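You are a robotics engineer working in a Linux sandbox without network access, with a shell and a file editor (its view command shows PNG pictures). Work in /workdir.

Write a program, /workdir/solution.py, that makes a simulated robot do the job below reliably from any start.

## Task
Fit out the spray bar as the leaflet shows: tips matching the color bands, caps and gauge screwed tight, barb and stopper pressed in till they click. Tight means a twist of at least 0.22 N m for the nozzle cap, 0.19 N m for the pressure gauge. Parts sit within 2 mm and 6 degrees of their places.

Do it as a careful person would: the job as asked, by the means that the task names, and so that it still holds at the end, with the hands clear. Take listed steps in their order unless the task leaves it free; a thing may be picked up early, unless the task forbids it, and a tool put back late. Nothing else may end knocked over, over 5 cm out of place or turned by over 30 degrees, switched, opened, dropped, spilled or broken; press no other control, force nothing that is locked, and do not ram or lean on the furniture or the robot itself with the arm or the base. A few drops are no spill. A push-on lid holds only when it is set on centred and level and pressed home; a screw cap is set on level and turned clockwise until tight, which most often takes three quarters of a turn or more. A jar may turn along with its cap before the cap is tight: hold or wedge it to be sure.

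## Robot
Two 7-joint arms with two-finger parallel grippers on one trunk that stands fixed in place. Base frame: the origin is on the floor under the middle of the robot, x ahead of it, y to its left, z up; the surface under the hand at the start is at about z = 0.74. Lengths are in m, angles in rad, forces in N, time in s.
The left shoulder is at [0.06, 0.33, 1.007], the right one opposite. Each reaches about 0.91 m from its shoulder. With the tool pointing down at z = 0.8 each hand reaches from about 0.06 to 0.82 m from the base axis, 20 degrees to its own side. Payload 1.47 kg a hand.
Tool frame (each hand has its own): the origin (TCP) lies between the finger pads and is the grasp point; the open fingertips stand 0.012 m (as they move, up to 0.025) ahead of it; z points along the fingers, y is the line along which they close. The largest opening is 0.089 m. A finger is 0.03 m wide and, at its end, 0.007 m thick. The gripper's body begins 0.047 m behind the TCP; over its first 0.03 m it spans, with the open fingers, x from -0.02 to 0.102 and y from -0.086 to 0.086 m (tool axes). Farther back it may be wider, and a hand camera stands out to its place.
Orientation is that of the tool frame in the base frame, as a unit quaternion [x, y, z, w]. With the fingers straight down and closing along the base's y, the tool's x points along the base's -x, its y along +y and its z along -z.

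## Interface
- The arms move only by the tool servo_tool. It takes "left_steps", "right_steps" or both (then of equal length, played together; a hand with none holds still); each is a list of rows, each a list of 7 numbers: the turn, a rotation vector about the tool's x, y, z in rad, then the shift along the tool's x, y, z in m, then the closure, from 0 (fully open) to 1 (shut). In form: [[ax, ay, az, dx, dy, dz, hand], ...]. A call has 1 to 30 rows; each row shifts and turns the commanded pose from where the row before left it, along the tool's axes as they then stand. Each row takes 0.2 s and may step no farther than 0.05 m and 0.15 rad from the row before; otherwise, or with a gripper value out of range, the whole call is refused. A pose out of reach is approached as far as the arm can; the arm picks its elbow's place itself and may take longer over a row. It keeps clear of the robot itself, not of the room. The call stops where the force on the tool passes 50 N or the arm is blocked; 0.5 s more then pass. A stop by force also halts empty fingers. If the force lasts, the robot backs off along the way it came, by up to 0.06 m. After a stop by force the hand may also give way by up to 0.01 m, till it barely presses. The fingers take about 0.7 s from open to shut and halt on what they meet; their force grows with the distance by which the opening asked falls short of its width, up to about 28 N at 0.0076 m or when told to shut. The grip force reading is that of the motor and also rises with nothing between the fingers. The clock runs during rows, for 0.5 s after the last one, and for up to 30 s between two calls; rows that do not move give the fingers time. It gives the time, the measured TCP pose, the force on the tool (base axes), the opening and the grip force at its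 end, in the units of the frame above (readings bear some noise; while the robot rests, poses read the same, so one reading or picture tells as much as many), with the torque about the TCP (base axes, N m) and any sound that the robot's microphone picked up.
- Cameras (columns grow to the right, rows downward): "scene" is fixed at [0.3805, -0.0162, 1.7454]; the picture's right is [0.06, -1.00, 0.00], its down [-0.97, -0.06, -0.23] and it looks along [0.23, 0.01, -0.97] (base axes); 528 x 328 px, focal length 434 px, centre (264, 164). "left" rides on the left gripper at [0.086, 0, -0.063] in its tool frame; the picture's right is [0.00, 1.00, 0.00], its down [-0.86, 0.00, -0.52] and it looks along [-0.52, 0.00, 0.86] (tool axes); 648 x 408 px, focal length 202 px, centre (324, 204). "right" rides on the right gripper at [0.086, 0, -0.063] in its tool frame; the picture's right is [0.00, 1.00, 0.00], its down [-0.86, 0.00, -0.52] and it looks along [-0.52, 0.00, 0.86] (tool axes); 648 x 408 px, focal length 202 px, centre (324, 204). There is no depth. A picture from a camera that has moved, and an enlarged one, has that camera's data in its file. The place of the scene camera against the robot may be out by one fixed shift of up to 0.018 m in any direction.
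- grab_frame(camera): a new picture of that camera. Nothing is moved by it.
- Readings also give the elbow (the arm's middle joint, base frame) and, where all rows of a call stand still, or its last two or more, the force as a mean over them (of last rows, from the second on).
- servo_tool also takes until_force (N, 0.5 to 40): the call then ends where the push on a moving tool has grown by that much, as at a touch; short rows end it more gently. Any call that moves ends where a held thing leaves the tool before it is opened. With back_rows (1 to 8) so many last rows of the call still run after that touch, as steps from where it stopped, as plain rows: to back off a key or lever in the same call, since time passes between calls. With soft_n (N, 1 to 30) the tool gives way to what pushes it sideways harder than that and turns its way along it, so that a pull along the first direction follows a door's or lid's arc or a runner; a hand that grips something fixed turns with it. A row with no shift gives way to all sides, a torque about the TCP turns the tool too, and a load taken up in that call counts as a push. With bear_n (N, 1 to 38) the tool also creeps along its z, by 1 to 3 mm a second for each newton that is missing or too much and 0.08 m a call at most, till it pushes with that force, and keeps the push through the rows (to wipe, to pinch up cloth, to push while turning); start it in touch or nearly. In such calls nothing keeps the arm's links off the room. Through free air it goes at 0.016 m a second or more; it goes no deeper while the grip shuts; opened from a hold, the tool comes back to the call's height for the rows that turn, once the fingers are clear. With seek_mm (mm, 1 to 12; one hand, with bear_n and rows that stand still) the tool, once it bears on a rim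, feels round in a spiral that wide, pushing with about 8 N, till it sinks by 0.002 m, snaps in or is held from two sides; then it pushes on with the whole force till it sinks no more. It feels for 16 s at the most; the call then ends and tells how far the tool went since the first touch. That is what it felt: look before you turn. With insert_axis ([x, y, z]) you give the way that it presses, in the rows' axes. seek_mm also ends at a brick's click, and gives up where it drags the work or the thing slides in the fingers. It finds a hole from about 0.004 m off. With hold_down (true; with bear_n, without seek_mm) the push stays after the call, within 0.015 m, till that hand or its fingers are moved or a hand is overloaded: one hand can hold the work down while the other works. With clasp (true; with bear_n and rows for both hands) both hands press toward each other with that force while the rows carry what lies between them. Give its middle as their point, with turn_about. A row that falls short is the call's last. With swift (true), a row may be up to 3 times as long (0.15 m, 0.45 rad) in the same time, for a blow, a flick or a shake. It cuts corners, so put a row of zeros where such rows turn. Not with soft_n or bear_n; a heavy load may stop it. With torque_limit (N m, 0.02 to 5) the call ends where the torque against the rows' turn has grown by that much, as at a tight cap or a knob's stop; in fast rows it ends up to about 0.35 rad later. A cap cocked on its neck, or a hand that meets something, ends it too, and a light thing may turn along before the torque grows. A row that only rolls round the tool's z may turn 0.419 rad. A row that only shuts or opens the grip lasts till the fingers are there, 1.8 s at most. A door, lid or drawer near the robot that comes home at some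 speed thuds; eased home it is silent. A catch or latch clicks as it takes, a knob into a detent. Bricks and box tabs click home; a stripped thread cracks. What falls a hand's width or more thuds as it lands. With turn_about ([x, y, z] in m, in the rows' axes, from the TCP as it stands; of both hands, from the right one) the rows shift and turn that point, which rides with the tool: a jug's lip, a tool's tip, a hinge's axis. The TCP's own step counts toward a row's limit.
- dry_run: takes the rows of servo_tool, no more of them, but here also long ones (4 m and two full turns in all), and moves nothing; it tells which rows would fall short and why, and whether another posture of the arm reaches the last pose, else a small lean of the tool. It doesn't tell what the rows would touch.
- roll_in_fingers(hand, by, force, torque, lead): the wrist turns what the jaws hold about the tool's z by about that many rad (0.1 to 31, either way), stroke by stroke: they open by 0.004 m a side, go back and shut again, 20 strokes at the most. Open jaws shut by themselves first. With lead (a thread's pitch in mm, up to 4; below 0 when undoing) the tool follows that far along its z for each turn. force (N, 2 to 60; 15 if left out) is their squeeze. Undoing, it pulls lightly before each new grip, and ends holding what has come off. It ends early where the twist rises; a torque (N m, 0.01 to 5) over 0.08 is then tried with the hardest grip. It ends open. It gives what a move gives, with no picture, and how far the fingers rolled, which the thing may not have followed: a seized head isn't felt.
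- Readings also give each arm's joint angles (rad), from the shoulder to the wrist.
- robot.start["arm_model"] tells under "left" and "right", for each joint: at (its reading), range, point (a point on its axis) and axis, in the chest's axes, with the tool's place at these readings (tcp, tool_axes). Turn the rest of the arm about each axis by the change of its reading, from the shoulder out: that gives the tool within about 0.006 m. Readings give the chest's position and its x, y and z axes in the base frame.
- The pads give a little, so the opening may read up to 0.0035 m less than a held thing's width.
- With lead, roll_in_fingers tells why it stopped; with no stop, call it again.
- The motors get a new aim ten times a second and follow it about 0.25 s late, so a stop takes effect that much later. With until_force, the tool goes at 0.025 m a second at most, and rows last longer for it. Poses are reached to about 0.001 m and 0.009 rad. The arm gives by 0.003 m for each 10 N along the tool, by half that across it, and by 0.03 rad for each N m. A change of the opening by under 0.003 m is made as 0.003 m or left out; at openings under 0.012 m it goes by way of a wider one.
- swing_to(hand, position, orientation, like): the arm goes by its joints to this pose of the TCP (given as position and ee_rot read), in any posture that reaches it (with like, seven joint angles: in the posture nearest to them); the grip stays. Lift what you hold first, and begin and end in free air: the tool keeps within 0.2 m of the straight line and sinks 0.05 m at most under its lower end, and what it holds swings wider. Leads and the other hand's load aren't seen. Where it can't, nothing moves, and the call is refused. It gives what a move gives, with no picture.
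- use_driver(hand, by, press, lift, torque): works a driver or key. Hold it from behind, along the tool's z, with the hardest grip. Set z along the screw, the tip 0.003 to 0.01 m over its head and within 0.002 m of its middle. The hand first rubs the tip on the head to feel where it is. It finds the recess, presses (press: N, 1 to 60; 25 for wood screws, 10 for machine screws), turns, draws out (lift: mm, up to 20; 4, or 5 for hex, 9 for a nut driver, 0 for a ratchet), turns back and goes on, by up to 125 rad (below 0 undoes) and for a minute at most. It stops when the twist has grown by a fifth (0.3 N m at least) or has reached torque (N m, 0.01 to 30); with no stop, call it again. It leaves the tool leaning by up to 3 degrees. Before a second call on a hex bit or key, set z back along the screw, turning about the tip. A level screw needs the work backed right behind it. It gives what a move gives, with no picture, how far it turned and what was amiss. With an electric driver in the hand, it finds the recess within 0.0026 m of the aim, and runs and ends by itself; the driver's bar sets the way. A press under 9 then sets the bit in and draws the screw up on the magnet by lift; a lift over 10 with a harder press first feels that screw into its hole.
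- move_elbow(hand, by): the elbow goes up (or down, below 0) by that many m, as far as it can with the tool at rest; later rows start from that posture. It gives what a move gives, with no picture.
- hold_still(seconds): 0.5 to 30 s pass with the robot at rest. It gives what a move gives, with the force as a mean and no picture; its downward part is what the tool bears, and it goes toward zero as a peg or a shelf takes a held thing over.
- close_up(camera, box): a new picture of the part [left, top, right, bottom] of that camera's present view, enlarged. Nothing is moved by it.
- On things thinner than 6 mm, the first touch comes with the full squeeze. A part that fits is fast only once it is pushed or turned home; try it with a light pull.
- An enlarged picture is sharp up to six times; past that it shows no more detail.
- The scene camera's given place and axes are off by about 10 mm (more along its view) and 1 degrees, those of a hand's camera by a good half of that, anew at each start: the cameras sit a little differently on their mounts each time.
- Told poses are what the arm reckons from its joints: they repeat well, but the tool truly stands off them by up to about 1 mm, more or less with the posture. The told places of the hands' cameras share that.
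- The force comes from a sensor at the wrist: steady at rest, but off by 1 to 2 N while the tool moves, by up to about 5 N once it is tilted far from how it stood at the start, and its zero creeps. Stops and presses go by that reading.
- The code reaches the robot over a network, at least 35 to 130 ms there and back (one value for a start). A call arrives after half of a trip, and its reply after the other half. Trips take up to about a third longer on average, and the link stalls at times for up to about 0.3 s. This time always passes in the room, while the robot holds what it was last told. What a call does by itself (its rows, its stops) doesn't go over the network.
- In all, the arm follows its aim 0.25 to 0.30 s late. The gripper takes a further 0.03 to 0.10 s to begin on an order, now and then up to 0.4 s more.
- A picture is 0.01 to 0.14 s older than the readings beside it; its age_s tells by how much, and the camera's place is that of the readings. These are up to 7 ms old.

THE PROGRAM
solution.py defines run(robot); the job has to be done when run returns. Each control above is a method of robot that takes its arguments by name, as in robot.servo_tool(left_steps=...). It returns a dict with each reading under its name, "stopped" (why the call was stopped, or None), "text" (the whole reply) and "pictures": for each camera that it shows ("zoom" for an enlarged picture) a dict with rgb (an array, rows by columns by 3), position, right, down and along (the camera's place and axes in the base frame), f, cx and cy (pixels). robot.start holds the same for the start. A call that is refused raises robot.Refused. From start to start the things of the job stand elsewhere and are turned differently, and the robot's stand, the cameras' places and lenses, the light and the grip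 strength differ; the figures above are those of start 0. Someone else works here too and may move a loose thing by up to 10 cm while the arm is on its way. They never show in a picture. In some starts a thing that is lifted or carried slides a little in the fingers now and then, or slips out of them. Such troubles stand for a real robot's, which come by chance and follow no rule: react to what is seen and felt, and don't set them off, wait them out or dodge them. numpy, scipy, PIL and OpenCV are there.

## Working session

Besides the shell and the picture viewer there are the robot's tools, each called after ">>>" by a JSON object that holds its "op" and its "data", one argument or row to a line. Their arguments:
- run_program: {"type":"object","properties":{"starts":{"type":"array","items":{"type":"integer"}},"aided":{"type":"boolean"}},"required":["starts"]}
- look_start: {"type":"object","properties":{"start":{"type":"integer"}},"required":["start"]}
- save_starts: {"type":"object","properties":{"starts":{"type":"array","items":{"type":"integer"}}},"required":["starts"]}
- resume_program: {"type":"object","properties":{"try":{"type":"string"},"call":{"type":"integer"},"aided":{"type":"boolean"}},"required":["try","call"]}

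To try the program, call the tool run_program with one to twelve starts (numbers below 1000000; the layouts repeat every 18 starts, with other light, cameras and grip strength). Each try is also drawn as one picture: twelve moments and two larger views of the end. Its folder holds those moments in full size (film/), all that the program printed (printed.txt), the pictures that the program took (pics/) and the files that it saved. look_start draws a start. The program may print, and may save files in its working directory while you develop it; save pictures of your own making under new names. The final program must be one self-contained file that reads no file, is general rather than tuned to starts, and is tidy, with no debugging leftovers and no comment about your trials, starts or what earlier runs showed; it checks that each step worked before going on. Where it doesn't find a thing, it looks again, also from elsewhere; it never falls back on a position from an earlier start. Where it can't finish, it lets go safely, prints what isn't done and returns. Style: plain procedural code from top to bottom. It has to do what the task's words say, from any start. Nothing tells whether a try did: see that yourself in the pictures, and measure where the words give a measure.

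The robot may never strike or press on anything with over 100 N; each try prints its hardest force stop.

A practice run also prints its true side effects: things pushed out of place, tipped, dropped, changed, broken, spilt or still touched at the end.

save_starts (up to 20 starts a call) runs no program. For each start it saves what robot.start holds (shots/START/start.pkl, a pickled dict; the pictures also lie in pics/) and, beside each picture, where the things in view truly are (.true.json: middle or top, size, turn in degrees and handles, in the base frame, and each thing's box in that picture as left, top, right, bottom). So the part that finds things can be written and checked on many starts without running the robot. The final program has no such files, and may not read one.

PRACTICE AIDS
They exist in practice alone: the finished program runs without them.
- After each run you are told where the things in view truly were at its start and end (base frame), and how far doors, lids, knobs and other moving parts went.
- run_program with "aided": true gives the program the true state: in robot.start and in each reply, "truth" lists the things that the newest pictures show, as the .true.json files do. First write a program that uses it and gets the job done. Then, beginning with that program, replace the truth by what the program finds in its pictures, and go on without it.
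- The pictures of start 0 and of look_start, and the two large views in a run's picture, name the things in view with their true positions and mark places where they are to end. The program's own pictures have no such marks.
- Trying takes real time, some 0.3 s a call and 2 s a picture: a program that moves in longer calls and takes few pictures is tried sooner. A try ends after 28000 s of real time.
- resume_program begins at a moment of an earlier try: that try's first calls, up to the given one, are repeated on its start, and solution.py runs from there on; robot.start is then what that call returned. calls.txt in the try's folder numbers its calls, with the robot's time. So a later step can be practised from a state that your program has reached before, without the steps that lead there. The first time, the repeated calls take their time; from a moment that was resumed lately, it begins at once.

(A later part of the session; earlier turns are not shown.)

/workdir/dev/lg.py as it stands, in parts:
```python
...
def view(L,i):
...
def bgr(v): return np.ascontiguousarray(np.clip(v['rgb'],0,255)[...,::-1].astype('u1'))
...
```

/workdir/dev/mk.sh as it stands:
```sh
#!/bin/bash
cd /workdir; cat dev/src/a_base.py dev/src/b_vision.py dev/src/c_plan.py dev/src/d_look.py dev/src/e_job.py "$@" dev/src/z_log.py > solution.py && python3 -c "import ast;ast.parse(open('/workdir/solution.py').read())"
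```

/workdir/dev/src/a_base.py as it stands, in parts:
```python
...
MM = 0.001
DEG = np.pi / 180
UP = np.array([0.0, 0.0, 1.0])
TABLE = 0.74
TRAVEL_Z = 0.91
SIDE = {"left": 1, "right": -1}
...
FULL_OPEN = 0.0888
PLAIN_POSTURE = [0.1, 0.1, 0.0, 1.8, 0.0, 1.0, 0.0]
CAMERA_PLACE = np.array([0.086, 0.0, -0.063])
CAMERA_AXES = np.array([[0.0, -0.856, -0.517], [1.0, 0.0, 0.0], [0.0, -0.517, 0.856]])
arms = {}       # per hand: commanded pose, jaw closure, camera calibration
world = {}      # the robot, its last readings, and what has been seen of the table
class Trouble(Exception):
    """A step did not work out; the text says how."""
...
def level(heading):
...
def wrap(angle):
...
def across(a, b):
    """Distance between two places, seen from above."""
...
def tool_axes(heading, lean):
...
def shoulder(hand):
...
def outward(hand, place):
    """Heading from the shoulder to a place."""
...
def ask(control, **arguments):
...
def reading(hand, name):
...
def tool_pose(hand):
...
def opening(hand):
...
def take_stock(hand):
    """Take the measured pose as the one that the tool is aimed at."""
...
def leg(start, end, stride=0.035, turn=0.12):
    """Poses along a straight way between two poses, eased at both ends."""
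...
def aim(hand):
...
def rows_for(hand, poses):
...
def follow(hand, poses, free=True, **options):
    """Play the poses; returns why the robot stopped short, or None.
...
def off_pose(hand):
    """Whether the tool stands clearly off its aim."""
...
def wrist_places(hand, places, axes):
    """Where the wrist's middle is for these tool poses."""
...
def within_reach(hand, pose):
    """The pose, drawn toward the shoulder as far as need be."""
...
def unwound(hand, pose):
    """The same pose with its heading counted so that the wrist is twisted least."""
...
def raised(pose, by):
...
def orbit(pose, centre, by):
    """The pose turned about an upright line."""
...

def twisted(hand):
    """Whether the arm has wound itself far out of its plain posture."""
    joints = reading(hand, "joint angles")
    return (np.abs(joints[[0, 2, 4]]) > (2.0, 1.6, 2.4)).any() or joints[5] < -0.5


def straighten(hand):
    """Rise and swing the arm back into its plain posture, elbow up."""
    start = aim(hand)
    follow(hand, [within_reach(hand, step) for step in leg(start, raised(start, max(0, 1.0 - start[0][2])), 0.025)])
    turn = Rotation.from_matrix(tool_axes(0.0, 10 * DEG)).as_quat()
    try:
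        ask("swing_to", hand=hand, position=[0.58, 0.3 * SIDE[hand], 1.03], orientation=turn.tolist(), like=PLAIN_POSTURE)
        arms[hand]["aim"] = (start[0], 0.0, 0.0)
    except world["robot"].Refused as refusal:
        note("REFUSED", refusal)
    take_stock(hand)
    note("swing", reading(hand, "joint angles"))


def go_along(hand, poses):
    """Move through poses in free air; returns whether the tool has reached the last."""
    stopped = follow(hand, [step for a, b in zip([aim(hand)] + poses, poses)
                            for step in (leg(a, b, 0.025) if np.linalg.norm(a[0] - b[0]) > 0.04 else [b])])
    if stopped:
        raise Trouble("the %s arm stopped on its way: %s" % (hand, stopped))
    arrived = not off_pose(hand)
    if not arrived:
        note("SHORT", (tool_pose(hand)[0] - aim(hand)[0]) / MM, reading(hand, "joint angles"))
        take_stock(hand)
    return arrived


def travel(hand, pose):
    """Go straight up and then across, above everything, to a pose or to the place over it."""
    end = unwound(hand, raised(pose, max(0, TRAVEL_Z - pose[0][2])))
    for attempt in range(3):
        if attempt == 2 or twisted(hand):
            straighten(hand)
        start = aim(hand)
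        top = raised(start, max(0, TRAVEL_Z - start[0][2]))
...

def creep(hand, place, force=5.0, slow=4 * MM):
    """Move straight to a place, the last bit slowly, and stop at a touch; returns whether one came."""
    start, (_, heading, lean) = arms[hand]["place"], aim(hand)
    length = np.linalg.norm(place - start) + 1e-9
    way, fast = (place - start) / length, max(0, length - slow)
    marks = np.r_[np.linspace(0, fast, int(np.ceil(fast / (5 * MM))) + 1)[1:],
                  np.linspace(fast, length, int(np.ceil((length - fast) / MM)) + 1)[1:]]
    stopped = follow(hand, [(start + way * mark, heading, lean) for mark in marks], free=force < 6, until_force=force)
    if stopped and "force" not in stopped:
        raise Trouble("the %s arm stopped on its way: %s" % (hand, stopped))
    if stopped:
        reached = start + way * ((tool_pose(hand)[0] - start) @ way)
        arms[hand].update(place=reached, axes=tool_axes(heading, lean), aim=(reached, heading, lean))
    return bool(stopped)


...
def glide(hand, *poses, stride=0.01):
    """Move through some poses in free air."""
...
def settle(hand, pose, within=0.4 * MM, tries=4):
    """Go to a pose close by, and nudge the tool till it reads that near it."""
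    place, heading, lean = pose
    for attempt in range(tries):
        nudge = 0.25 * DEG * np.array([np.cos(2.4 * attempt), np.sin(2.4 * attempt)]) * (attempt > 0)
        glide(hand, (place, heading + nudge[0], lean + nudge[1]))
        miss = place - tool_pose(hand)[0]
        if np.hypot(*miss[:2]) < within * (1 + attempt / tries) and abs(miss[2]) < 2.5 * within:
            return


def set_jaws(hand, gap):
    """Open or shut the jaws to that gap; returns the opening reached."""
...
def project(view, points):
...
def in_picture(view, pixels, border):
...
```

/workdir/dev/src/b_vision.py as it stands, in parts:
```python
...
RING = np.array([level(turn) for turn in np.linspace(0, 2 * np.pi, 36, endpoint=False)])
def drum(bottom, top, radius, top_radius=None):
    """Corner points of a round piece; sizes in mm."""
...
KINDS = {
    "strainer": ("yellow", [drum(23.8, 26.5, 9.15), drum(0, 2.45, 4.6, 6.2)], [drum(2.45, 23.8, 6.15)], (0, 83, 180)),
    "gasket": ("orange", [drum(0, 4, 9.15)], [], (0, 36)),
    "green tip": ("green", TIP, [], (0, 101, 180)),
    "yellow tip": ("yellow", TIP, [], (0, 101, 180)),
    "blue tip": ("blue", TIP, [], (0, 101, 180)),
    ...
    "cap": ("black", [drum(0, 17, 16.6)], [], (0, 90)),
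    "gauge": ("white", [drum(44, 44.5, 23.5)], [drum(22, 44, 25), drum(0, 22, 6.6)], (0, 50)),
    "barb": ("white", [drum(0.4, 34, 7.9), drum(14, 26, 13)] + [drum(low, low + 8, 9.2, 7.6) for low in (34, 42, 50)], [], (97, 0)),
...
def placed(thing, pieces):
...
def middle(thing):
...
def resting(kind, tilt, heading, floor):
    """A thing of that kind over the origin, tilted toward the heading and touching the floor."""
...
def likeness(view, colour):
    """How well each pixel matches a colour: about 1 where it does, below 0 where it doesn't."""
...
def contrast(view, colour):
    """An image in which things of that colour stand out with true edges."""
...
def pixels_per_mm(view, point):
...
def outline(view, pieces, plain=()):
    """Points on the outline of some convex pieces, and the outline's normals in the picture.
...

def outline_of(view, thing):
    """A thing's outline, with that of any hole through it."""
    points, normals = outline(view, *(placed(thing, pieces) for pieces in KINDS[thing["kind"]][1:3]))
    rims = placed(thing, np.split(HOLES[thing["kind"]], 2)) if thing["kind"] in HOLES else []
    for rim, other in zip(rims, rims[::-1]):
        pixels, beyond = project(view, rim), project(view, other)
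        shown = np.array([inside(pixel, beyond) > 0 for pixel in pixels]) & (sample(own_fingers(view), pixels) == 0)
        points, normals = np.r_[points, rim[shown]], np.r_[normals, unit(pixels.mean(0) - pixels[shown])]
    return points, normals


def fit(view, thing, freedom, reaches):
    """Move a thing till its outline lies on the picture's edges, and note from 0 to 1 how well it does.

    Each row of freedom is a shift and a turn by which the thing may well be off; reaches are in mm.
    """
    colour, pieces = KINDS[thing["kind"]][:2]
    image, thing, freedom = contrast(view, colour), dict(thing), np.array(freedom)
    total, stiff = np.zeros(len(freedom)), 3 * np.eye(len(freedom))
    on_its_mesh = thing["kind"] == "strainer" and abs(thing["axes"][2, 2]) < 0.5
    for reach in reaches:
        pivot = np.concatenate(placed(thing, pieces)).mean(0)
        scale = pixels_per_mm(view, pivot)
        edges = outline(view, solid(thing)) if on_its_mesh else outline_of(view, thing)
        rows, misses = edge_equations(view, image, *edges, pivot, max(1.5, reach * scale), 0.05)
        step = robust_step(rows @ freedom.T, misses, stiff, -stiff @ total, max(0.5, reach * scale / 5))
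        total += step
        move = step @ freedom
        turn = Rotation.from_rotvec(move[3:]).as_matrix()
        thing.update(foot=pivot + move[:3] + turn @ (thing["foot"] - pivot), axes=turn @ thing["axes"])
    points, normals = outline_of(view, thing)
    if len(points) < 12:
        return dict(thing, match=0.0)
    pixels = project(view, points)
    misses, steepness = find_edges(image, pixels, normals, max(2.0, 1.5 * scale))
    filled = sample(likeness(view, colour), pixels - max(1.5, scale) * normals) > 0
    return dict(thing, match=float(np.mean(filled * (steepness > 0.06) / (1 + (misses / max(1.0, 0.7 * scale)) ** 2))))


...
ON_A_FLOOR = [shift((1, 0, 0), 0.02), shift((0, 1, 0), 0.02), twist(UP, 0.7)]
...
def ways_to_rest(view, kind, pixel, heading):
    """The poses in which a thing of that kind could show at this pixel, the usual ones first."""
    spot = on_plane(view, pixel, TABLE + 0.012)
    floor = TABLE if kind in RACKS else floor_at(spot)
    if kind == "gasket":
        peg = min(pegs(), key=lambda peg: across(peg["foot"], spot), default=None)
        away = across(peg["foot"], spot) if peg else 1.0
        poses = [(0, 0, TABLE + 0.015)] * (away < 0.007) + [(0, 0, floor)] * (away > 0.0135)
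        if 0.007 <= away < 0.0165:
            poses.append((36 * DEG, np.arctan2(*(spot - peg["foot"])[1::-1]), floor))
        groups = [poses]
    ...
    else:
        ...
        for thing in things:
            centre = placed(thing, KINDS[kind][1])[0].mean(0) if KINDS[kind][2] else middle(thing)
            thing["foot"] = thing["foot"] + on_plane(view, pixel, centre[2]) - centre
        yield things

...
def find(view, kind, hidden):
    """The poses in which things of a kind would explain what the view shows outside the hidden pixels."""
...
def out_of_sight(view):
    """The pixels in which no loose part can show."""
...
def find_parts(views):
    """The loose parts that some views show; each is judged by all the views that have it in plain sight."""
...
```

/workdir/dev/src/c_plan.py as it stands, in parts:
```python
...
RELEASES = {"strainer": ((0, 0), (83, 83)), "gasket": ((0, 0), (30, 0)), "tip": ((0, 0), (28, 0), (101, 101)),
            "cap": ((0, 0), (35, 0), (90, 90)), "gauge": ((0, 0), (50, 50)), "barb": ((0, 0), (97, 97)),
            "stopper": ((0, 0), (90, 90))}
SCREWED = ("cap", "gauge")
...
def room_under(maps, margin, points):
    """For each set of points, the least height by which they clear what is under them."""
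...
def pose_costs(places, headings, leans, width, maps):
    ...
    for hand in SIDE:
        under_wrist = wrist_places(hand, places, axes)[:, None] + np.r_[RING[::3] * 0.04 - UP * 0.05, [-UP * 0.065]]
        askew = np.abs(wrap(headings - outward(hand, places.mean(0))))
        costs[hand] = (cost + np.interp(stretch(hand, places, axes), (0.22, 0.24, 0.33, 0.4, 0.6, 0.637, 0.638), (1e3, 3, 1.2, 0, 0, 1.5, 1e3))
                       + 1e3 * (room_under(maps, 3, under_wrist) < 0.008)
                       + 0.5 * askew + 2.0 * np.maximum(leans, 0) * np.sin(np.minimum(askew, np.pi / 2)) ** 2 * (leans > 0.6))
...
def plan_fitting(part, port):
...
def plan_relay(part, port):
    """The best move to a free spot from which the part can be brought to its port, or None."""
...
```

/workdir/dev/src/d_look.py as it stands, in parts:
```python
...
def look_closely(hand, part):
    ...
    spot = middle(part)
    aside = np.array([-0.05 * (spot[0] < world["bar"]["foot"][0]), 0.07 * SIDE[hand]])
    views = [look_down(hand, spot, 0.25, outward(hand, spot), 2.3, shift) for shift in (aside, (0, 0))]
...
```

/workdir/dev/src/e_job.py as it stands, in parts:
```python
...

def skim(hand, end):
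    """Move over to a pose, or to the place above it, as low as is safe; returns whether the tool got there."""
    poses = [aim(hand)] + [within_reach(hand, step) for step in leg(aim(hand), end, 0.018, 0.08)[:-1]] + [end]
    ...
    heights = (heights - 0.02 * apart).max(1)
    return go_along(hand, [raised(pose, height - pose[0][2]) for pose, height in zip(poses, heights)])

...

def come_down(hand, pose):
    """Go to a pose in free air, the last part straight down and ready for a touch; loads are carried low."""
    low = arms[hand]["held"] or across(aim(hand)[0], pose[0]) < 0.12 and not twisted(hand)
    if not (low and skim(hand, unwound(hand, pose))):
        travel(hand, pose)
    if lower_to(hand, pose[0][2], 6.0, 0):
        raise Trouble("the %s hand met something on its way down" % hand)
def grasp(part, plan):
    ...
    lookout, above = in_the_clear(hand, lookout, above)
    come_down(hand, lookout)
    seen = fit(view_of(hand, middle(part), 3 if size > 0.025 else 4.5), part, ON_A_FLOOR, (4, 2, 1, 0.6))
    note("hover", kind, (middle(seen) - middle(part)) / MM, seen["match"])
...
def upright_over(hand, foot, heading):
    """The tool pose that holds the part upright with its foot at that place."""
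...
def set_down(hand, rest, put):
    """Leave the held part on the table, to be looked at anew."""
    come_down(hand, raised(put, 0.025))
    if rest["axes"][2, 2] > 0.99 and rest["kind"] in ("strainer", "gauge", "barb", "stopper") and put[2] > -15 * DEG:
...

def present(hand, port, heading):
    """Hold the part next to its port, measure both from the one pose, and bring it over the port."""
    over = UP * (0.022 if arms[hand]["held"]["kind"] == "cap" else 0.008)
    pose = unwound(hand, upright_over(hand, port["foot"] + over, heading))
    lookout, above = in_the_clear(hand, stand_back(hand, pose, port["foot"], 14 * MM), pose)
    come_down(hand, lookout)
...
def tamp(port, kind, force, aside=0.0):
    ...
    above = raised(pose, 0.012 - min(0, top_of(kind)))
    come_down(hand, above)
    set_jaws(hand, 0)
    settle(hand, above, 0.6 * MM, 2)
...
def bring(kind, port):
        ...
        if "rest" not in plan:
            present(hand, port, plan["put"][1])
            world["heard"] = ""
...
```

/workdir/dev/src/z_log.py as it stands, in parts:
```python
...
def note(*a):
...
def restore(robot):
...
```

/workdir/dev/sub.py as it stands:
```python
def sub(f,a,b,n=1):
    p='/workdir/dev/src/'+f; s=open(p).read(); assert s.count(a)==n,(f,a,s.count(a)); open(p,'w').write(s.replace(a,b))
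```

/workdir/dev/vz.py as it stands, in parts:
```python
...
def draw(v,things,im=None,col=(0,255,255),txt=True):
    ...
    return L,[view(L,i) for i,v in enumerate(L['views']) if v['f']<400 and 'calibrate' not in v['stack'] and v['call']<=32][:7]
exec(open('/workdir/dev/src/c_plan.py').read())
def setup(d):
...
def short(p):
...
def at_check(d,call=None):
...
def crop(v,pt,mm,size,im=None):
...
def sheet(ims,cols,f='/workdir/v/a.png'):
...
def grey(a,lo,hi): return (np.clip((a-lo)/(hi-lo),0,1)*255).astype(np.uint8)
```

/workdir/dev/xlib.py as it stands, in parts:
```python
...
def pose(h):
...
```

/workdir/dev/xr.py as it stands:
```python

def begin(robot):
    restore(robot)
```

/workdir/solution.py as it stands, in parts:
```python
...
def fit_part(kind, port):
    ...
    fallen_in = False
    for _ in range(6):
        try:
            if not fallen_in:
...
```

```bash
cd /workdir && python3 dev/mkstate.py runs/023_start51 797 && python3 dev/calls.py runs/023_start51 829 831 left | cut -c1-300 && cat > dev/x10.py <<'E'

def dry(hand, poses, tag):
    import time
    t = world["readings"]["clock"]
    r = ask("dry_run", **{hand + "_steps": rows_for(hand, poses)})
    print(tag, [k for k in r if k not in ("text",)][:12], r["text"][:420])

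def run(robot):
    restore(robot)
    h = "left"
    arms[h]["closure"] = 1.0
    take_stock(h)
    print(np.round(aim(h)[0], 3), np.degrees(aim(h)[1:]), reading(h, "joint angles"))
    s = aim(h); s = (s[0], wrap(s[1]), s[2]); arms[h]["aim"] = s
    end = (np.array([0.47, -0.11, 0.8]), -100 * DEG, -30 * DEG)
    dry(h, [end], "one row")
    dry(h, leg(s, end, 0.03, 0.1), "direct")
    o = outward(h, s[0])
    for hd in (s[1], o, o - 0.15, o + 0.15):
        mid = (s[0] + UP * 0.02, hd, s[2]); mid2 = (mid[0], hd, 10 * DEG)
        dry(h, [mid, mid2, end], "stage %.2f" % hd)
    glide(h, raised(s, 0.1))
    for lean in (20, 40):
        try:
            ask("swing_to", hand=h, position=aim(h)[0].tolist(), orientation=Rotation.from_matrix(tool_axes(o, lean * DEG)).as_quat().tolist(), like=[-o, 0.1, 0, 1.8, 0, 1.0, 0])
            print("swung", reading(h, "joint angles"), opening(h), world["readings"]["clock"])
            break
        except robot.Refused as e:
            print("refused", e)
E
dev/mk.sh dev/state.py dev/x10.py
```

```text
resume 023_start51 call 797
829 1443.4 l 1 [0. 0. 0.] {} [ 536.2 -121.9  768.2] h-35.1 l60.2 F [-2.3, -3.0, 0.8] Tz 0.43 w23.5 27.8 left joints allow a turn about the tool's z of: [5.236, -2.967] stops so far: 1, the hardest at 50 N
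830 1445.3 l 6 [-0.1 -0.2 19.9] {} [ 535.7 -121.9  788.3] h-35.0 l59.8 F [-1.9, -2.7, 0.0] Tz 0.42 w23.5 28.0 left joints allow a turn about the tool's z of: [5.236, -2.967] stops so far: 1, the hardest at 50 N
831 1449.2 l 27 [-88.4   0.5  23. ] {} [ 481.9 -118.3  798.3] h-70.6 l10.8 F [-0.2, -1.5, -0.2] Tz 0.02 w23.5 28.0 left hand out of reach, approached as far as the arm can: row 16 (row 16: the arm is stretched; short by 0.003 m and 0.07 rad) left joints allow a turn about the tool's z of: [5.585, -0
```

>>> {"op": "resume_program", "data": {
  "try": "023_start51",
  "call": 830
}}

```text
start 51: the program ran to its end; ended at 1449 s after 9 calls; force stops 1, the hardest at 50 N; side effects: bar stopper is still touched; picture: runs/024_start51/film.png
truly, at the start (base frame, m): tip strainer middle [0.715, 0.205, 0.753], turned -153.0 degrees; tip gasket middle [0.59, 0.12, 0.757], turned -90.0 degrees; green spray tip middle [0.35, -0.053, 0.75], turned 31.0 degrees; tip strainer middle [0.607, -0.201, 0.753], turned 31.0 degrees; tip gasket middle [0.588, 0.053, 0.748], turned -91.0 degrees; yellow spray tip middle [0.513, -0.301, 0.75], turned -15.0 degrees; tip strainer middle [0.463, -0.17, 0.753], turned -76.0 degrees; tip gasket middle [0.59, 0.02, 0.757], turned -90.0 degrees; blue spray tip middle [0.668, -0.396, 0.75], turned 165.0 degrees; tip strainer middle [0.549, -0.074, 0.753], turned -33.0 degrees; tip gasket middle [0.59, -0.03, 0.757], turned -90.0 degrees; red spray tip middle [0.452, -0.025, 0.75], turned 79.0 degrees; nozzle cap middle [0.408, 0.188, 0.749], turned 31.0 degrees; nozzle cap middle [0.618, -0.26, 0.749], turned 56.0 degrees; nozzle cap middle [0.407, -0.347, 0.749], turned 48.0 degrees; nozzle cap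 middle [0.604, -0.091, 0.749], turned -167.0 degrees
truly, at the end (base frame, m): tip strainer middle [0.7, -0.11, 0.8], turned -171.0 degrees; tip gasket middle [0.701, -0.11, 0.815], turned -112.0 degrees; green spray tip middle [0.7, -0.11, 0.827], turned -111.0 degrees; tip strainer middle [0.7, -0.335, 0.799], turned -13.0 degrees; tip gasket middle [0.7, -0.335, 0.815], turned 52.0 degrees; yellow spray tip middle [0.7, -0.185, 0.827], turned 84.0 degrees; tip strainer middle [0.7, -0.26, 0.8], turned 9.0 degrees; tip gasket middle [0.7, -0.185, 0.815], turned -111.0 degrees; blue spray tip middle [0.7, -0.26, 0.827], turned 160.0 degrees; tip strainer middle [0.7, -0.185, 0.799], turned -28.0 degrees; tip gasket middle [0.699, -0.26, 0.815], turned -113.0 degrees; red spray tip middle [0.7, -0.335, 0.827], turned -32.0 degrees; nozzle cap middle [0.7, -0.11, 0.816], turned -9.0 degrees; nozzle cap middle [0.7, -0.26, 0.816], turned 95.0 degrees; nozzle cap middle [0.7, -0.335, 0.816], turned -106.0 degrees; nozzle cap middle [0.7, -0.185, 0.816], turned -180.0 degrees
[ 0.536 -0.122  0.788] [-34.9645322   59.81072432] [-1.646 -1.087  2.283  2.079 -0.133 -0.766  0.906]
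one row ['stopped', 'every row is in reach', 'pictures'] every row is in reach
direct ['stopped', 'left hand would fall short', 'pictures'] left hand would fall short: row 12, 13, 14, 15, 16, 17, 18, 19, 20 (row 12: the arm is stretched; short by 0.003 m and 0.087 rad; another posture of the arm reaches the last pose)
stage -0.61 ['stopped', 'every row is in reach', 'pictures'] every row is in reach
stage -0.76 ['stopped', 'left hand would fall short', 'pictures'] left hand would fall short: row 2, 3 (row 2: the arm is stretched; short by 0.002 m and 0.14 rad; another posture of the arm reaches the last pose)
stage -0.91 ['stopped', 'left hand would fall short', 'pictures'] left hand would fall short: row 2, 3 (row 2: the arm is stretched; short by 0.001 m and 0.157 rad; another posture of the arm reaches the last pose)
stage -0.61 ['stopped', 'every row is in reach', 'pictures'] every row is in reach
refused it found no way there; nothing moved
refused it found no way there; nothing moved
```

```bash
cd /workdir && cat > dev/x10.py <<'E'

def sw(h, place, hd, lean, like, tag):
    try:
        t = world["readings"]["clock"]
        ask("swing_to", hand=h, position=list(place), orientation=Rotation.from_matrix(tool_axes(hd, lean)).as_quat().tolist(), **({} if like is None else {"like": list(like)}))
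        print(tag, "swung", reading(h, "joint angles").round(1), round(opening(h), 4), round(world["readings"]["clock"] - t, 1))
        arms[h]["aim"] = (place, hd, lean); take_stock(h)
        return True
    except world["robot"].Refused as e:
        print(tag, "refused", str(e)[:60])

def run(robot):
    restore(robot)
    h = "left"
    arms[h]["closure"] = 1.0
    take_stock(h)
    s = aim(h); s = (s[0], wrap(s[1]), s[2]); arms[h]["aim"] = s
    o = outward(h, s[0])
    glide(h, raised(s, 0.12))
    print(reading(h, "joint angles").round(1))
    sw(h, aim(h)[0] + UP * 0.03, s[1], s[2], reading(h, "joint angles"), "small")
    plain = [-o, 0.1, 0, 1.8, 0, 1.0, 0]
    for z in (0.94, 1.0, 1.08):
        for far in (0.62, 0.5, 0.4):
            for lean in (10, 50):
                p = np.r_[(shoulder(h) + far * level(o))[:2], z]
                if sw(h, p, o, lean * DEG, plain, "z%.2f f%.2f l%d" % (z, far, lean)):
                    return
    r = ask("move_elbow", hand=h, by=0.3)
    print("elbow", reading(h, "joint angles").round(1), reading(h, "elbow"), r["text"][-200:])
    sw(h, np.r_[(shoulder(h) + 0.5 * level(o))[:2], 1.0], o, 10 * DEG, plain, "after elbow")
E
dev/mk.sh dev/state.py dev/x10.py
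```

```text
(no output)
```

>>> {"op": "resume_program", "data": {
  "try": "023_start51",
  "call": 830
}}

```text
start 51: the program ran to its end; ended at 1454 s after 3 calls; force stops 0; side effects: bar stopper is still touched; picture: runs/025_start51/film.png
truly, at the start (base frame, m): tip strainer middle [0.715, 0.205, 0.753], turned -153.0 degrees; tip gasket middle [0.59, 0.12, 0.757], turned -90.0 degrees; green spray tip middle [0.35, -0.053, 0.75], turned 31.0 degrees; tip strainer middle [0.607, -0.201, 0.753], turned 31.0 degrees; tip gasket middle [0.588, 0.053, 0.748], turned -91.0 degrees; yellow spray tip middle [0.513, -0.301, 0.75], turned -15.0 degrees; tip strainer middle [0.463, -0.17, 0.753], turned -76.0 degrees; tip gasket middle [0.59, 0.02, 0.757], turned -90.0 degrees; blue spray tip middle [0.668, -0.396, 0.75], turned 165.0 degrees; tip strainer middle [0.549, -0.074, 0.753], turned -33.0 degrees; tip gasket middle [0.59, -0.03, 0.757], turned -90.0 degrees; red spray tip middle [0.452, -0.025, 0.75], turned 79.0 degrees; nozzle cap middle [0.408, 0.188, 0.749], turned 31.0 degrees; nozzle cap middle [0.618, -0.26, 0.749], turned 56.0 degrees; nozzle cap middle [0.407, -0.347, 0.749], turned 48.0 degrees; nozzle cap middle [0.604, -0.091, 0.749], turned -167.0 degrees
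truly, at the end (base frame, m): green spray tip middle [0.7, -0.11, 0.827], turned -111.0 degrees; yellow spray tip middle [0.7, -0.185, 0.827], turned 84.0 degrees; nozzle cap middle [0.7, -0.11, 0.816], turned -9.0 degrees; nozzle cap middle [0.7, -0.26, 0.816], turned 95.0 degrees; nozzle cap middle [0.7, -0.335, 0.816], turned -106.0 degrees; nozzle cap middle [0.7, -0.185, 0.816], turned -180.0 degrees; hose barb middle [0.7, 0.035, 0.817], turned 157.0 degrees; flush stopper middle [0.507, -0.094, 0.918], turned -59.0 degrees; pressure gauge middle [0.7, -0.035, 0.812], turned 113.0 degrees; spray bar leaflet middle [0.858, -0.098, 0.873], turned -88.0 degrees
[-1.6 -0.7  2.2  2.2 -0.3 -0.6  0.9]
small swung [-1.5 -0.6  2.1  2.2 -0.4 -0.5  0.8] 0.0235 1.0
z0.94 f0.62 l10 swung [ 0.8  0.4 -0.   1.7  0.   0.9  0. ] 0.0235 4.1
```

```bash
cd /workdir && cp -r dev/src dev/src_025 && python3 - <<'E'
exec(open('/workdir/dev/sub.py').read())
s=open('dev/src/a_base.py').read()
a=s.index('def twisted(hand):'); b=s.index('def creep(')
new='''def twisted(hand):
    """Whether the arm has wound itself out of its plain posture."""
    joints = reading(hand, "joint angles")
    return (np.abs(joints[[2, 4]]) > 1.3).any() or joints[5] < -0.2 or abs(reading(hand, "elbow")[1]) > 0.45


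def in_steps(hand, poses):
    """The way from the present aim through some poses, in steps that the arm can take."""
    return [step for a, b in zip([aim(hand)] + poses, poses)
            for step in (leg(a, b, 0.025) if np.linalg.norm(a[0] - b[0]) > 0.04 or np.ptp([a[1:], b[1:]], 0).max() > 0.1 else [b])]


def in_reach(hand, poses, further):
    """Whether the arm, going on from its present posture, gets through the poses and then the further ones."""
    steps = in_steps(hand, poses)
    steps = steps[::-int(np.ceil(len(steps) / (30 - len(further))))][::-1]
    reply = ask("dry_run", **{hand + "_steps": rows_for(hand, steps + list(further))})
    if "every row is in reach" not in reply["text"]:
        note("DRY", len(steps), len(further), reply["text"][:150], reading(hand, "joint angles"))
    return "every row is in reach" in reply["text"]


def go_along(hand, poses):
    """Move through poses in free air; returns whether the tool has reached the last."""
    stopped = follow(hand, in_steps(hand, poses))
    if stopped:
        raise Trouble("the %s arm stopped on its way: %s" % (hand, stopped))
    arrived = not off_pose(hand)
    if not arrived:
        note("SHORT", (tool_pose(hand)[0] - aim(hand)[0]) / MM, reading(hand, "joint angles"))
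        take_stock(hand)
    return arrived


def high_way(hand, end):
    """Poses straight up and then across, above everything."""
    top = raised(aim(hand), max(0, TRAVEL_Z - aim(hand)[0][2]))
    return [top] + [within_reach(hand, step) for step in leg(top, end, 0.03, 0.095)[:-1]] + [end]


def gate(hand, pose):
    """A pose near the given one that is high and open enough for the arm to swing by its joints."""
    place, heading, lean = pose
    x, y, _ = shoulder(hand) + level(outward(hand, place)) * np.clip(across(place, shoulder(hand)), 0.42, 0.54)
    return within_reach(hand, (np.array([x, np.clip(y, -0.38, 0.38), max(1.0, place[2])]), heading, np.clip(lean, 0, 30 * DEG)))


def swing(hand, pose):
    """Swing the arm into its plain posture, elbow up, at that pose; returns whether it found a way."""
    place, heading, lean = pose
    bearing = outward(hand, place)
    plain = [-SIDE[hand] * bearing, 0.1, 0.0, 1.8, 0.0, 1.0, SIDE[hand] * (heading - bearing)]
    try:
        ask("swing_to", hand=hand, position=place.tolist(), like=plain,
            orientation=Rotation.from_matrix(tool_axes(heading, lean)).as_quat().tolist())
    except world["robot"].Refused as refusal:
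        note("REFUSED", str(refusal)[:40], reading(hand, "joint angles"))
        return False
    arms[hand]["aim"] = pose
    take_stock(hand)
    note("swing", hand, reading(hand, "joint angles"))
    return True


def swing_toward(hand, pose):
    """Rise and swing over to the neighbourhood of a pose; a badly wound arm goes by way of other poses."""
    for lean in (aim(hand)[2], 30 * DEG, 0.0):
        go_along(hand, high_way(hand, gate(hand, (*aim(hand)[:2], lean))))
        if swing(hand, gate(hand, pose)):
            return
        for x, y, z in ((0.58, 0.3, 1.03), (0.58, 0.05, 1.03), (0.45, 0.2, 1.12), (0.62, 0.2, 1.12)):
            if swing(hand, (np.array([x, y * SIDE[hand], z]), 0.0, 10 * DEG)):
                swing(hand, gate(hand, pose))
                return


def travel(hand, pose, further=()):
    """Go to a pose or to the place over it, in a posture from which the further poses are in reach as well."""
    end = unwound(hand, raised(pose, max(0, TRAVEL_Z - pose[0][2])))
    for attempt in range(3):
        if attempt or twisted(hand) or across(aim(hand)[0], end[0]) > 0.2 or not in_reach(hand, high_way(hand, end), further):
            swing_toward(hand, end)
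        if go_along(hand, high_way(hand, end)):
            return
    raise Trouble("the %s arm does not reach its pose" % hand)


'''
s=s[:a]+new+s[b:]
s=s.replace("PLAIN_POSTURE = [0.1, 0.1, 0.0, 1.8, 0.0, 1.0, 0.0]\n","")
open('dev/src/a_base.py','w').write(s)
sub('a_base.py','''abs(miss[2]) < 2.5 * within:
            return
''','''abs(miss[2]) < 2.5 * within:
            return
    if off_pose(hand):
        raise Trouble("the %s arm does not reach its pose" % hand)
''')
sub('c_plan.py','''        under_wrist = wrist_places(hand, places, axes)[:, None] + np.r_[RING[::3] * 0.04 - UP * 0.05, [-UP * 0.065]]
''','''        wrists = wrist_places(hand, places, axes)
        under_wrist = wrists[:, None] + np.r_[RING[::3] * 0.04 - UP * 0.05, [-UP * 0.065]]
        far_out = np.abs(wrists[:, 1]) > np.maximum(0.53, np.abs(places[:, 1]) + 0.05)
''')
sub('c_plan.py','1e3 * (room_under(maps, 3, under_wrist) < 0.008)','1e3 * (far_out | (room_under(maps, 3, under_wrist) < 0.008))')
sub('d_look.py','0.07 * SIDE[hand]])','0.07 * SIDE[hand] * np.sign(0.3 - abs(spot[1]))])')
sub('e_job.py','''def skim(hand, end):
    """Move over to a pose, or to the place above it, as low as is safe; returns whether the tool got there."""''','''def skim(hand, end, further):
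    """Move over to a pose, or to the place above it, as low as is safe; returns whether the arm could."""''')
sub('e_job.py','''    return go_along(hand, [raised(pose, height - pose[0][2]) for pose, height in zip(poses, heights)])''','''    poses = [raised(pose, height - pose[0][2]) for pose, height in zip(poses, heights)]
    return in_reach(hand, poses, further) and go_along(hand, poses)''')
sub('e_job.py','''def come_down(hand, pose):
    """Go to a pose in free air, the last part straight down and ready for a touch; loads are carried low."""
    low = arms[hand]["held"] or across(aim(hand)[0], pose[0]) < 0.12 and not twisted(hand)
    if not (low and skim(hand, unwound(hand, pose))):
        travel(hand, pose)
''','''def come_down(hand, pose, *further):
    """Go to a pose in free air, the last part straight down and ready for a touch; loads are carried low.

    The arm has to arrive in a posture from which it reaches the further poses too.
    """
    low = arms[hand]["held"] or across(aim(hand)[0], pose[0]) < 0.12 and not twisted(hand)
    if not (low and skim(hand, unwound(hand, pose), (pose, *further))):
        travel(hand, pose, (pose, *further))
    if not in_reach(hand, [pose], further):
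        swing_toward(hand, unwound(hand, pose))
        travel(hand, pose)
''')
sub('e_job.py','''    come_down(hand, lookout)
    seen = fit(''','''    come_down(hand, lookout, above, pick)
    seen = fit(''')
sub('e_job.py','come_down(hand, raised(put, 0.025))','come_down(hand, raised(put, 0.025), put)')
sub('e_job.py','''def present(hand, port, heading):''','''def present(hand, port, plan):''')
sub('e_job.py','''    pose = unwound(hand, upright_over(hand, port["foot"] + over, heading))
''','''    pose = unwound(hand, upright_over(hand, port["foot"] + over, plan["put"][1]))
''')
sub('e_job.py','''    come_down(hand, lookout)
    if not see_held''','''    ends = plan["stroke"][::-1] if arms[hand]["held"]["kind"] in SCREWED else ()
    come_down(hand, lookout, above, plan["put"], *(orbit(plan["put"], port["foot"], end - plan["put"][1]) for end in ends))
    if not see_held''')
sub('e_job.py','present(hand, port, plan["put"][1])','present(hand, port, plan)')
sub('e_job.py','''    come_down(hand, above)
    set_jaws''','''    come_down(hand, above, pose)
    set_jaws''')
E
grep -n "class\|text" dev/src/z_log.py | head; python3 dev/pics.py runs/023_start42 3 0.62 0-0; grep -n "gauge\|TROUBLE" runs/023_start42/notes.txt | cut -c1-200
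```

```text
19:        _LOG.append((control,a,{'text':'REFUSED '+str(e),'_pics':{}})); raise
184:1050 617 TROUBLE no gauge was found [0.7, 0.2, 1.0]
185:1060 622 sits gauge [0.6, 0.4, -0.3] 0.01
188:1186 688 TROUBLE no gauge was found [0.7, 0.2, 1.0]
189:1197 693 sits gauge [-0.8, -0.9, -0.1] 0.02
191:1317 755 TROUBLE no gauge was found [0.7, 0.2, 1.0]
192:1328 760 sits gauge [-1.0, -0.9, 0.0] 0.02
194:1448 822 TROUBLE no gauge was found [0.7, 0.2, 1.0]
195:1458 827 sits gauge [0.1, 0.4, 0.0] 0.01
197:1577 889 TROUBLE no gauge was found [0.7, 0.2, 1.0]
198:1588 894 sits gauge [0.1, 0.2, 0.2] 0.02
201:1708 958 TROUBLE no gauge was found [0.7, 0.2, 1.0]
202:1718 963 sits gauge [0.8, 0.9, 0.3] 0.01Traceback (most recent call last):
  File "/workdir/dev/pics.py", line 6, in <module>
    mont(ims,'/workdir/v/a.png',cols,sc)
    ~~~~^^^^^^^^^^^^^^^^^^^^^^^^^^^^^^^^
  File "/workdir/dev/mont.py", line 10, in mont
    cv2.imwrite(out,np.vstack([np.hstack(ims[i:i+cols]) for i in range(0,len(ims),cols)]))
                    ~~~~~~~~~^^^^^^^^^^^^^^^^^^^^^^^^^^^^^^^^^^^^^^^^^^^^^^^^^^^^^^^^^^^^
    return _nx.concatenate(arrs, 0, dtype=dtype, casting=casting)
           ~~~~~~~~~~~~~~~^^^^^^^^^^^^^^^^^^^^^^^^^^^^^^^^^^^^^^^
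ValueError: need at least one array to concatenate
```

```bash
cd /workdir && cat > dev/t32.py <<'E'
exec(open('/workdir/dev/vz.py').read())
L=at_check('runs/023_start42',600); pt=(0.648,-0.191,0.784); A,B,C=[],[],[]
print([(p['kind'],(middle(p)*1e3).round()) for p in world['parts']])
for i,v in enumerate(L['views']):
    if 'look_down' in v['stack'] and (v['call']<32 or 540<v['call']<620) and len(A)<8:
        v=view(L,i)
        if in_picture(v,project(v,np.array(pt)),25):
            F=[p for p in find(v,'gauge',out_of_sight(v)) if across(middle(p),pt)<0.03]
            print(v['call'],round(pixels_per_mm(v,np.array(pt)),2),[(p['rank'],round(p['match'],2),(middle(p)*1e3).round()) for p in F])
            A.append(crop(v,pt,45,160,draw(v,F[:1],txt=False))); B.append(crop(v,pt,45,160,grey(likeness(v,'white'),-1,1))); C.append(crop(v,pt,45,160,grey(contrast(v,'white'),-3,3)))
n=len(A); sheet(A+B+C,n)
E
python3 dev/t32.py; sed -n 176,184p runs/023_start42/notes.txt | cut -c1-150
```

```text
[('stopper', array([628.,   3., 752.])), ('barb', array([ 453., -203.,  753.])), ('gauge', array([ 646., -189.,  762.])), ('red tip', array([737., 133., 750.]))]
24 0.96 [(0, 0.53, array([ 646., -189.,  762.])), (1, 0.54, array([ 638., -167.,  759.])), (1, 0.52, array([ 623., -181.,  759.]))]
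26 0.94 [(0, 0.55, array([ 646., -188.,  762.])), (1, 0.68, array([ 633., -205.,  759.])), (1, 0.67, array([ 634., -206.,  759.]))]
30 1.25 [(0, 0.45, array([ 645., -185.,  762.]))]
565 2.28 []
567 2.29 []
578 0.95 []
580 0.94 []
585 2.22 []
 894 534 turn 50.07 -2.1 10.25 [-0.2, -1.2, 3.9] 0.02 False 
 908 541 turn 150.04 -1.6 9.76 [1.1, 0.5, 3.5] 0.01 False 
 920 548 turn 250.05 -1.1 9.31 [0.3, 1.7, 3.6] 0.05 False 
 934 555 turn 350.06 -1.6 9.82 [-2.1, 2.1, 0.2] 0.01 False 
 942 560 pull [46.8]
 944 561 turn 373.39 -1.6 9.72 [-1.2, -1.0, 1.5] 0.29 True 
 951 567 close []
 992 587 close []
1050 617 TROUBLE no gauge was found [0.7, 0.2, 1.0]
```

View /workdir/v/a.png

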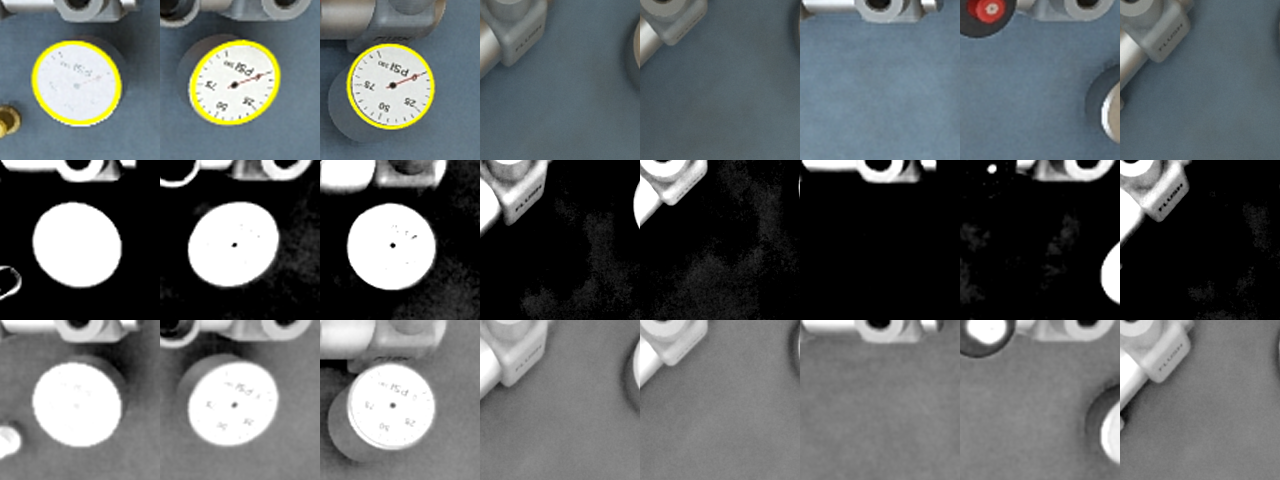

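```bash
cd /workdir && sed -i 's/pt=(0.648,-0.191,0.784)/pt=(0.65,-0.255,0.76)/; s/(v\[.call.\]<32 or 540<v\[.call.\]<620) and len(A)<8/540<v["call"]<620 and len(A)<6/; s/45,160/55,210/g' dev/t32.py && python3 dev/t32.py
```

```text
[('stopper', array([628.,   3., 752.])), ('barb', array([ 453., -203.,  753.])), ('gauge', array([ 646., -189.,  762.])), ('red tip', array([737., 133., 750.]))]
565 2.11 [(1, 0.48, array([ 628., -267.,  759.]))]
567 2.18 [(0, 0.32, array([ 627., -256.,  762.]))]
578 0.9 [(0, 0.57, array([ 630., -273.,  762.]))]
580 0.89 [(0, 0.83, array([ 631., -252.,  762.]))]
585 2.07 []
587 2.08 [(0, 0.31, array([ 627., -263.,  762.]))]
```

View /workdir/v/a.png

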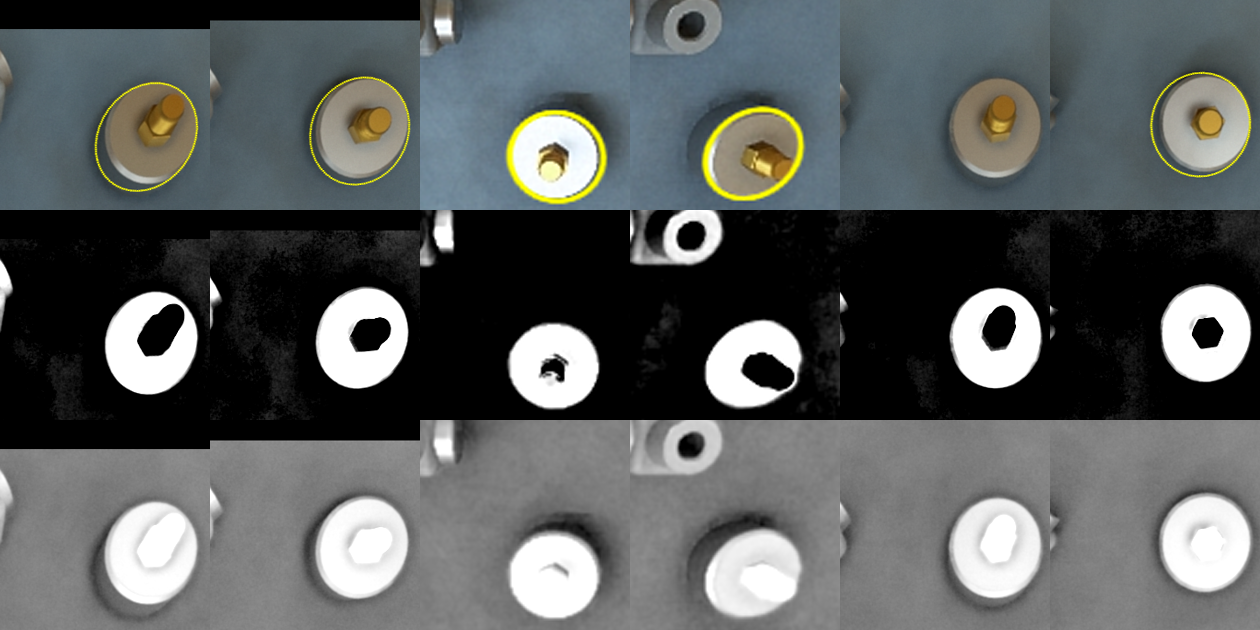

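```bash
cd /workdir && cat > dev/t33.py <<'E'
exec(open('/workdir/dev/vz.py').read())
L=at_check('runs/023_start42',600); pt=np.array((0.627,-0.263,0.762))
V=[view(L,i) for i,v in enumerate(L['views']) if 'look_down' in v['stack'] and 560<v['call']<700]
V=[v for v in V if in_picture(v,project(v,pt),45) and pixels_per_mm(v,pt)>1.3][:6]
for h,r in ((22,25),(22,24),(22,23),(21,24),(23,24),(24,24),(20,23.5)):
    KINDS['gauge']=('white',[drum(44.5-h,44.5-h+.3,r)],[drum(44.5-h+.3,44.5,25),drum(0,22,6.6)],(180,))
    g=resting('gauge',np.pi,0,TABLE); g['foot']=g['foot']+np.r_[pt[:2],0]
    F=[fit(v,g,ON_A_FLOOR,(7,4,2,1.2,.6)) for v in V]
    print(h,r,np.round([f['match'] for f in F],2),np.round([f['foot'][:2]*1e3 for f in F],1).tolist())
KINDS['gauge']=('white',[drum(22,22.3,24)],[drum(22.3,44.5,25),drum(0,22,6.6)],(180,))
ims=[]
for v in V[:4]:
    f=fit(v,g,ON_A_FLOOR,(7,4,2,1.2,.6))
    im=cv2.resize(bgr(v),None,fx=3,fy=3,interpolation=cv2.INTER_CUBIC); w=dict(v,f=v['f']*3,centre=v['centre']*3,rgb=im[...,::-1].astype(np.float32)); w.pop('fingers')
    for piece in placed(f,[drum(0,0,6.6),drum(14,14,6.6),drum(14,14,8.1),drum(22,22,24),drum(44.5,44.5,25)]):
        for p in project(w,piece[:36:2]): cv2.circle(im,(int(p[0]),int(p[1])),1,(0,255,255),-1)
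    ims.append(crop(w,pt,36,320,im))
sheet(ims,4)
E
python3 dev/t33.py
```

```text
22 25 [0.41 0.51 0.39 0.43 0.33 0.43] [[622.6, -263.0], [625.0, -264.8], [621.8, -264.2], [625.4, -265.3], [622.0, -264.8], [624.1, -267.2]]
22 24 [0.79 0.76 0.84 0.68 0.82 0.7 ] [[623.3, -263.5], [624.5, -265.4], [622.7, -264.6], [625.0, -266.2], [622.5, -265.4], [624.5, -266.2]]
22 23 [0.41 0.42 0.52 0.49 0.56 0.47] [[623.7, -262.3], [626.6, -265.5], [623.1, -266.0], [624.5, -267.1], [623.0, -266.8], [624.2, -267.2]]
21 24 [0.77 0.69 0.8  0.66 0.79 0.67] [[623.3, -263.9], [624.3, -265.7], [622.9, -264.9], [624.8, -266.2], [622.6, -265.7], [624.3, -266.2]]
23 24 [0.83 0.81 0.86 0.69 0.85 0.73] [[623.2, -262.9], [624.8, -265.2], [622.5, -264.3], [625.1, -266.1], [622.4, -265.0], [624.7, -266.2]]
24 24 [0.87 0.85 0.86 0.69 0.85 0.73] [[623.1, -262.4], [625.0, -264.9], [622.4, -264.0], [625.1, -266.0], [622.2, -264.7], [624.9, -266.2]]
20 23.5 [0.52 0.44 0.51 0.49 0.5  0.49] [[623.2, -263.9], [626.1, -266.2], [623.4, -266.3], [624.2, -267.1], [623.1, -267.2], [623.9, -267.2]]
```

View /workdir/v/a.png

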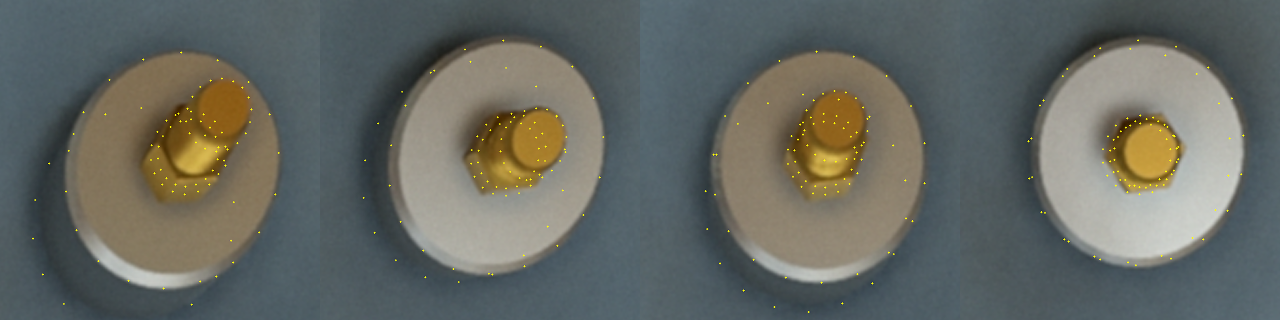

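```bash
cd /workdir && python3 - <<'E'
exec(open('/workdir/dev/sub.py').read())
sub('b_vision.py','''"gauge": ("white", [drum(44, 44.5, 23.5)], [drum(22, 44, 25), drum(0, 22, 6.6)], (0, 50)),''','''"gauge": ("white", [drum(44, 44.5, 23.5), drum(21.5, 22, 24)], [drum(22, 44, 25), drum(0, 21.5, 6.6)], (0, 180, 50, 90)),''')
sub('b_vision.py','''def outline_of(view, thing):
    """A thing's outline, with that of any hole through it."""
    points, normals = outline(view, *(placed(thing, pieces) for pieces in KINDS[thing["kind"]][1:3]))
''','''def coloured(view, thing):
    """The pieces of a thing that show in its colour; of the gauge, that is the face turned to the camera."""
    pieces = placed(thing, KINDS[thing["kind"]][1])
    return [min(pieces, key=lambda piece: np.linalg.norm(piece.mean(0) - view["eye"]))] if thing["kind"] == "gauge" else pieces


def outline_of(view, thing):
    """A thing's outline, with that of any hole through it."""
    points, normals = outline(view, coloured(view, thing), placed(thing, KINDS[thing["kind"]][2]))
''')
sub('b_vision.py','''    colour, pieces = KINDS[thing["kind"]][:2]
    image, thing''','''    colour = KINDS[thing["kind"]][0]
    image, thing''')
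sub('b_vision.py','pivot = np.concatenate(placed(thing, pieces)).mean(0)','pivot = np.concatenate(coloured(view, thing)).mean(0)')
sub('b_vision.py','''            centre = placed(thing, KINDS[kind][1])[0].mean(0) if KINDS[kind][2] else middle(thing)
''','''            thing["foot"] = thing["foot"] + spot * (1, 1, 0)
            centre = coloured(view, thing)[0].mean(0) if KINDS[kind][2] else middle(thing)
''')
sub('c_plan.py','"gauge": ((0, 0), (50, 50))','"gauge": ((0, 0), (50, 50), (90, 90))')
E
python3 dev/mkstate.py runs/023_start42 | cut -c1-400; cat > dev/t34.py <<'E'
exec(open('/workdir/dev/vz.py').read())
L=at_check('runs/023_start42',600)
V=[view(L,i) for i,v in enumerate(L['views']) if 'look_down' in v['stack'] and 560<v['call']<590]
t=time.time(); P=find_parts(V[:2]); print([(p['kind'],(middle(p)*1e3).round(),round(np.degrees(np.arccos(p['axes'][2,2].clip(-1,1)))),round(p['agreed'],2)) for p in P],time.time()-t)
g=[p for p in P if p['kind']=='gauge'][0]; world['parts']=[p for p in world['parts'] if p['kind']!='gauge']+[g]
t=time.time(); r=plan_relay(g,world['ports'][1]); print(short(r),r and (r['rest']['axes'][:,2].round(2),middle(r['rest']).round(3)),time.time()-t)
print(short(plan_fitting(r['rest'],world['ports'][1])))
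E
python3 dev/t34.py
```

```text
offset 0 [(30, 'strainer'), (57, 'strainer'), (85, 'strainer'), (111, 'strainer'), (133, 'gasket'), (164, 'gasket'), (191, 'gasket'), (223, 'gasket'), (252, 'green tip'), (279, 'yellow tip'), (301, 'blue tip'), (329, 'red tip'), (356, 'cap'), (406, 'cap'), (466, 'cap'), (510, 'cap'), (563, 'gauge')]
[('gauge', array([ 625., -265.,  762.]), 180, 0.7)] 1.1112639904022217
l c4.4 lean 55/-125/-35 head -50/35 ahead 8 low 18.5 w 50 cov 0.91 str 120 (array([-0.82, -0.57,  0.  ]), array([0.53 , 0.   , 0.765])) 14.560888290405273
l c2.4 lean -35/55/55 head -145/-10 ahead -6 low 16.5 w 50 cov 1.00 str 120
```

```bash
cd /workdir && python3 dev/mkstate.py runs/023_start42 563 && dev/mk.sh dev/state.py dev/xr.py && sed -i 's/    for _ in range(6):\n        try/XX/' solution.py && python3 - <<'E'
s=open('/workdir/solution.py').read()
s=s.replace("    for _ in range(6):\n        try:","    for _ in range(2):\n        try:")
open('/workdir/solution.py','w').write(s)
E
```

```text
resume 023_start42 call 563
```

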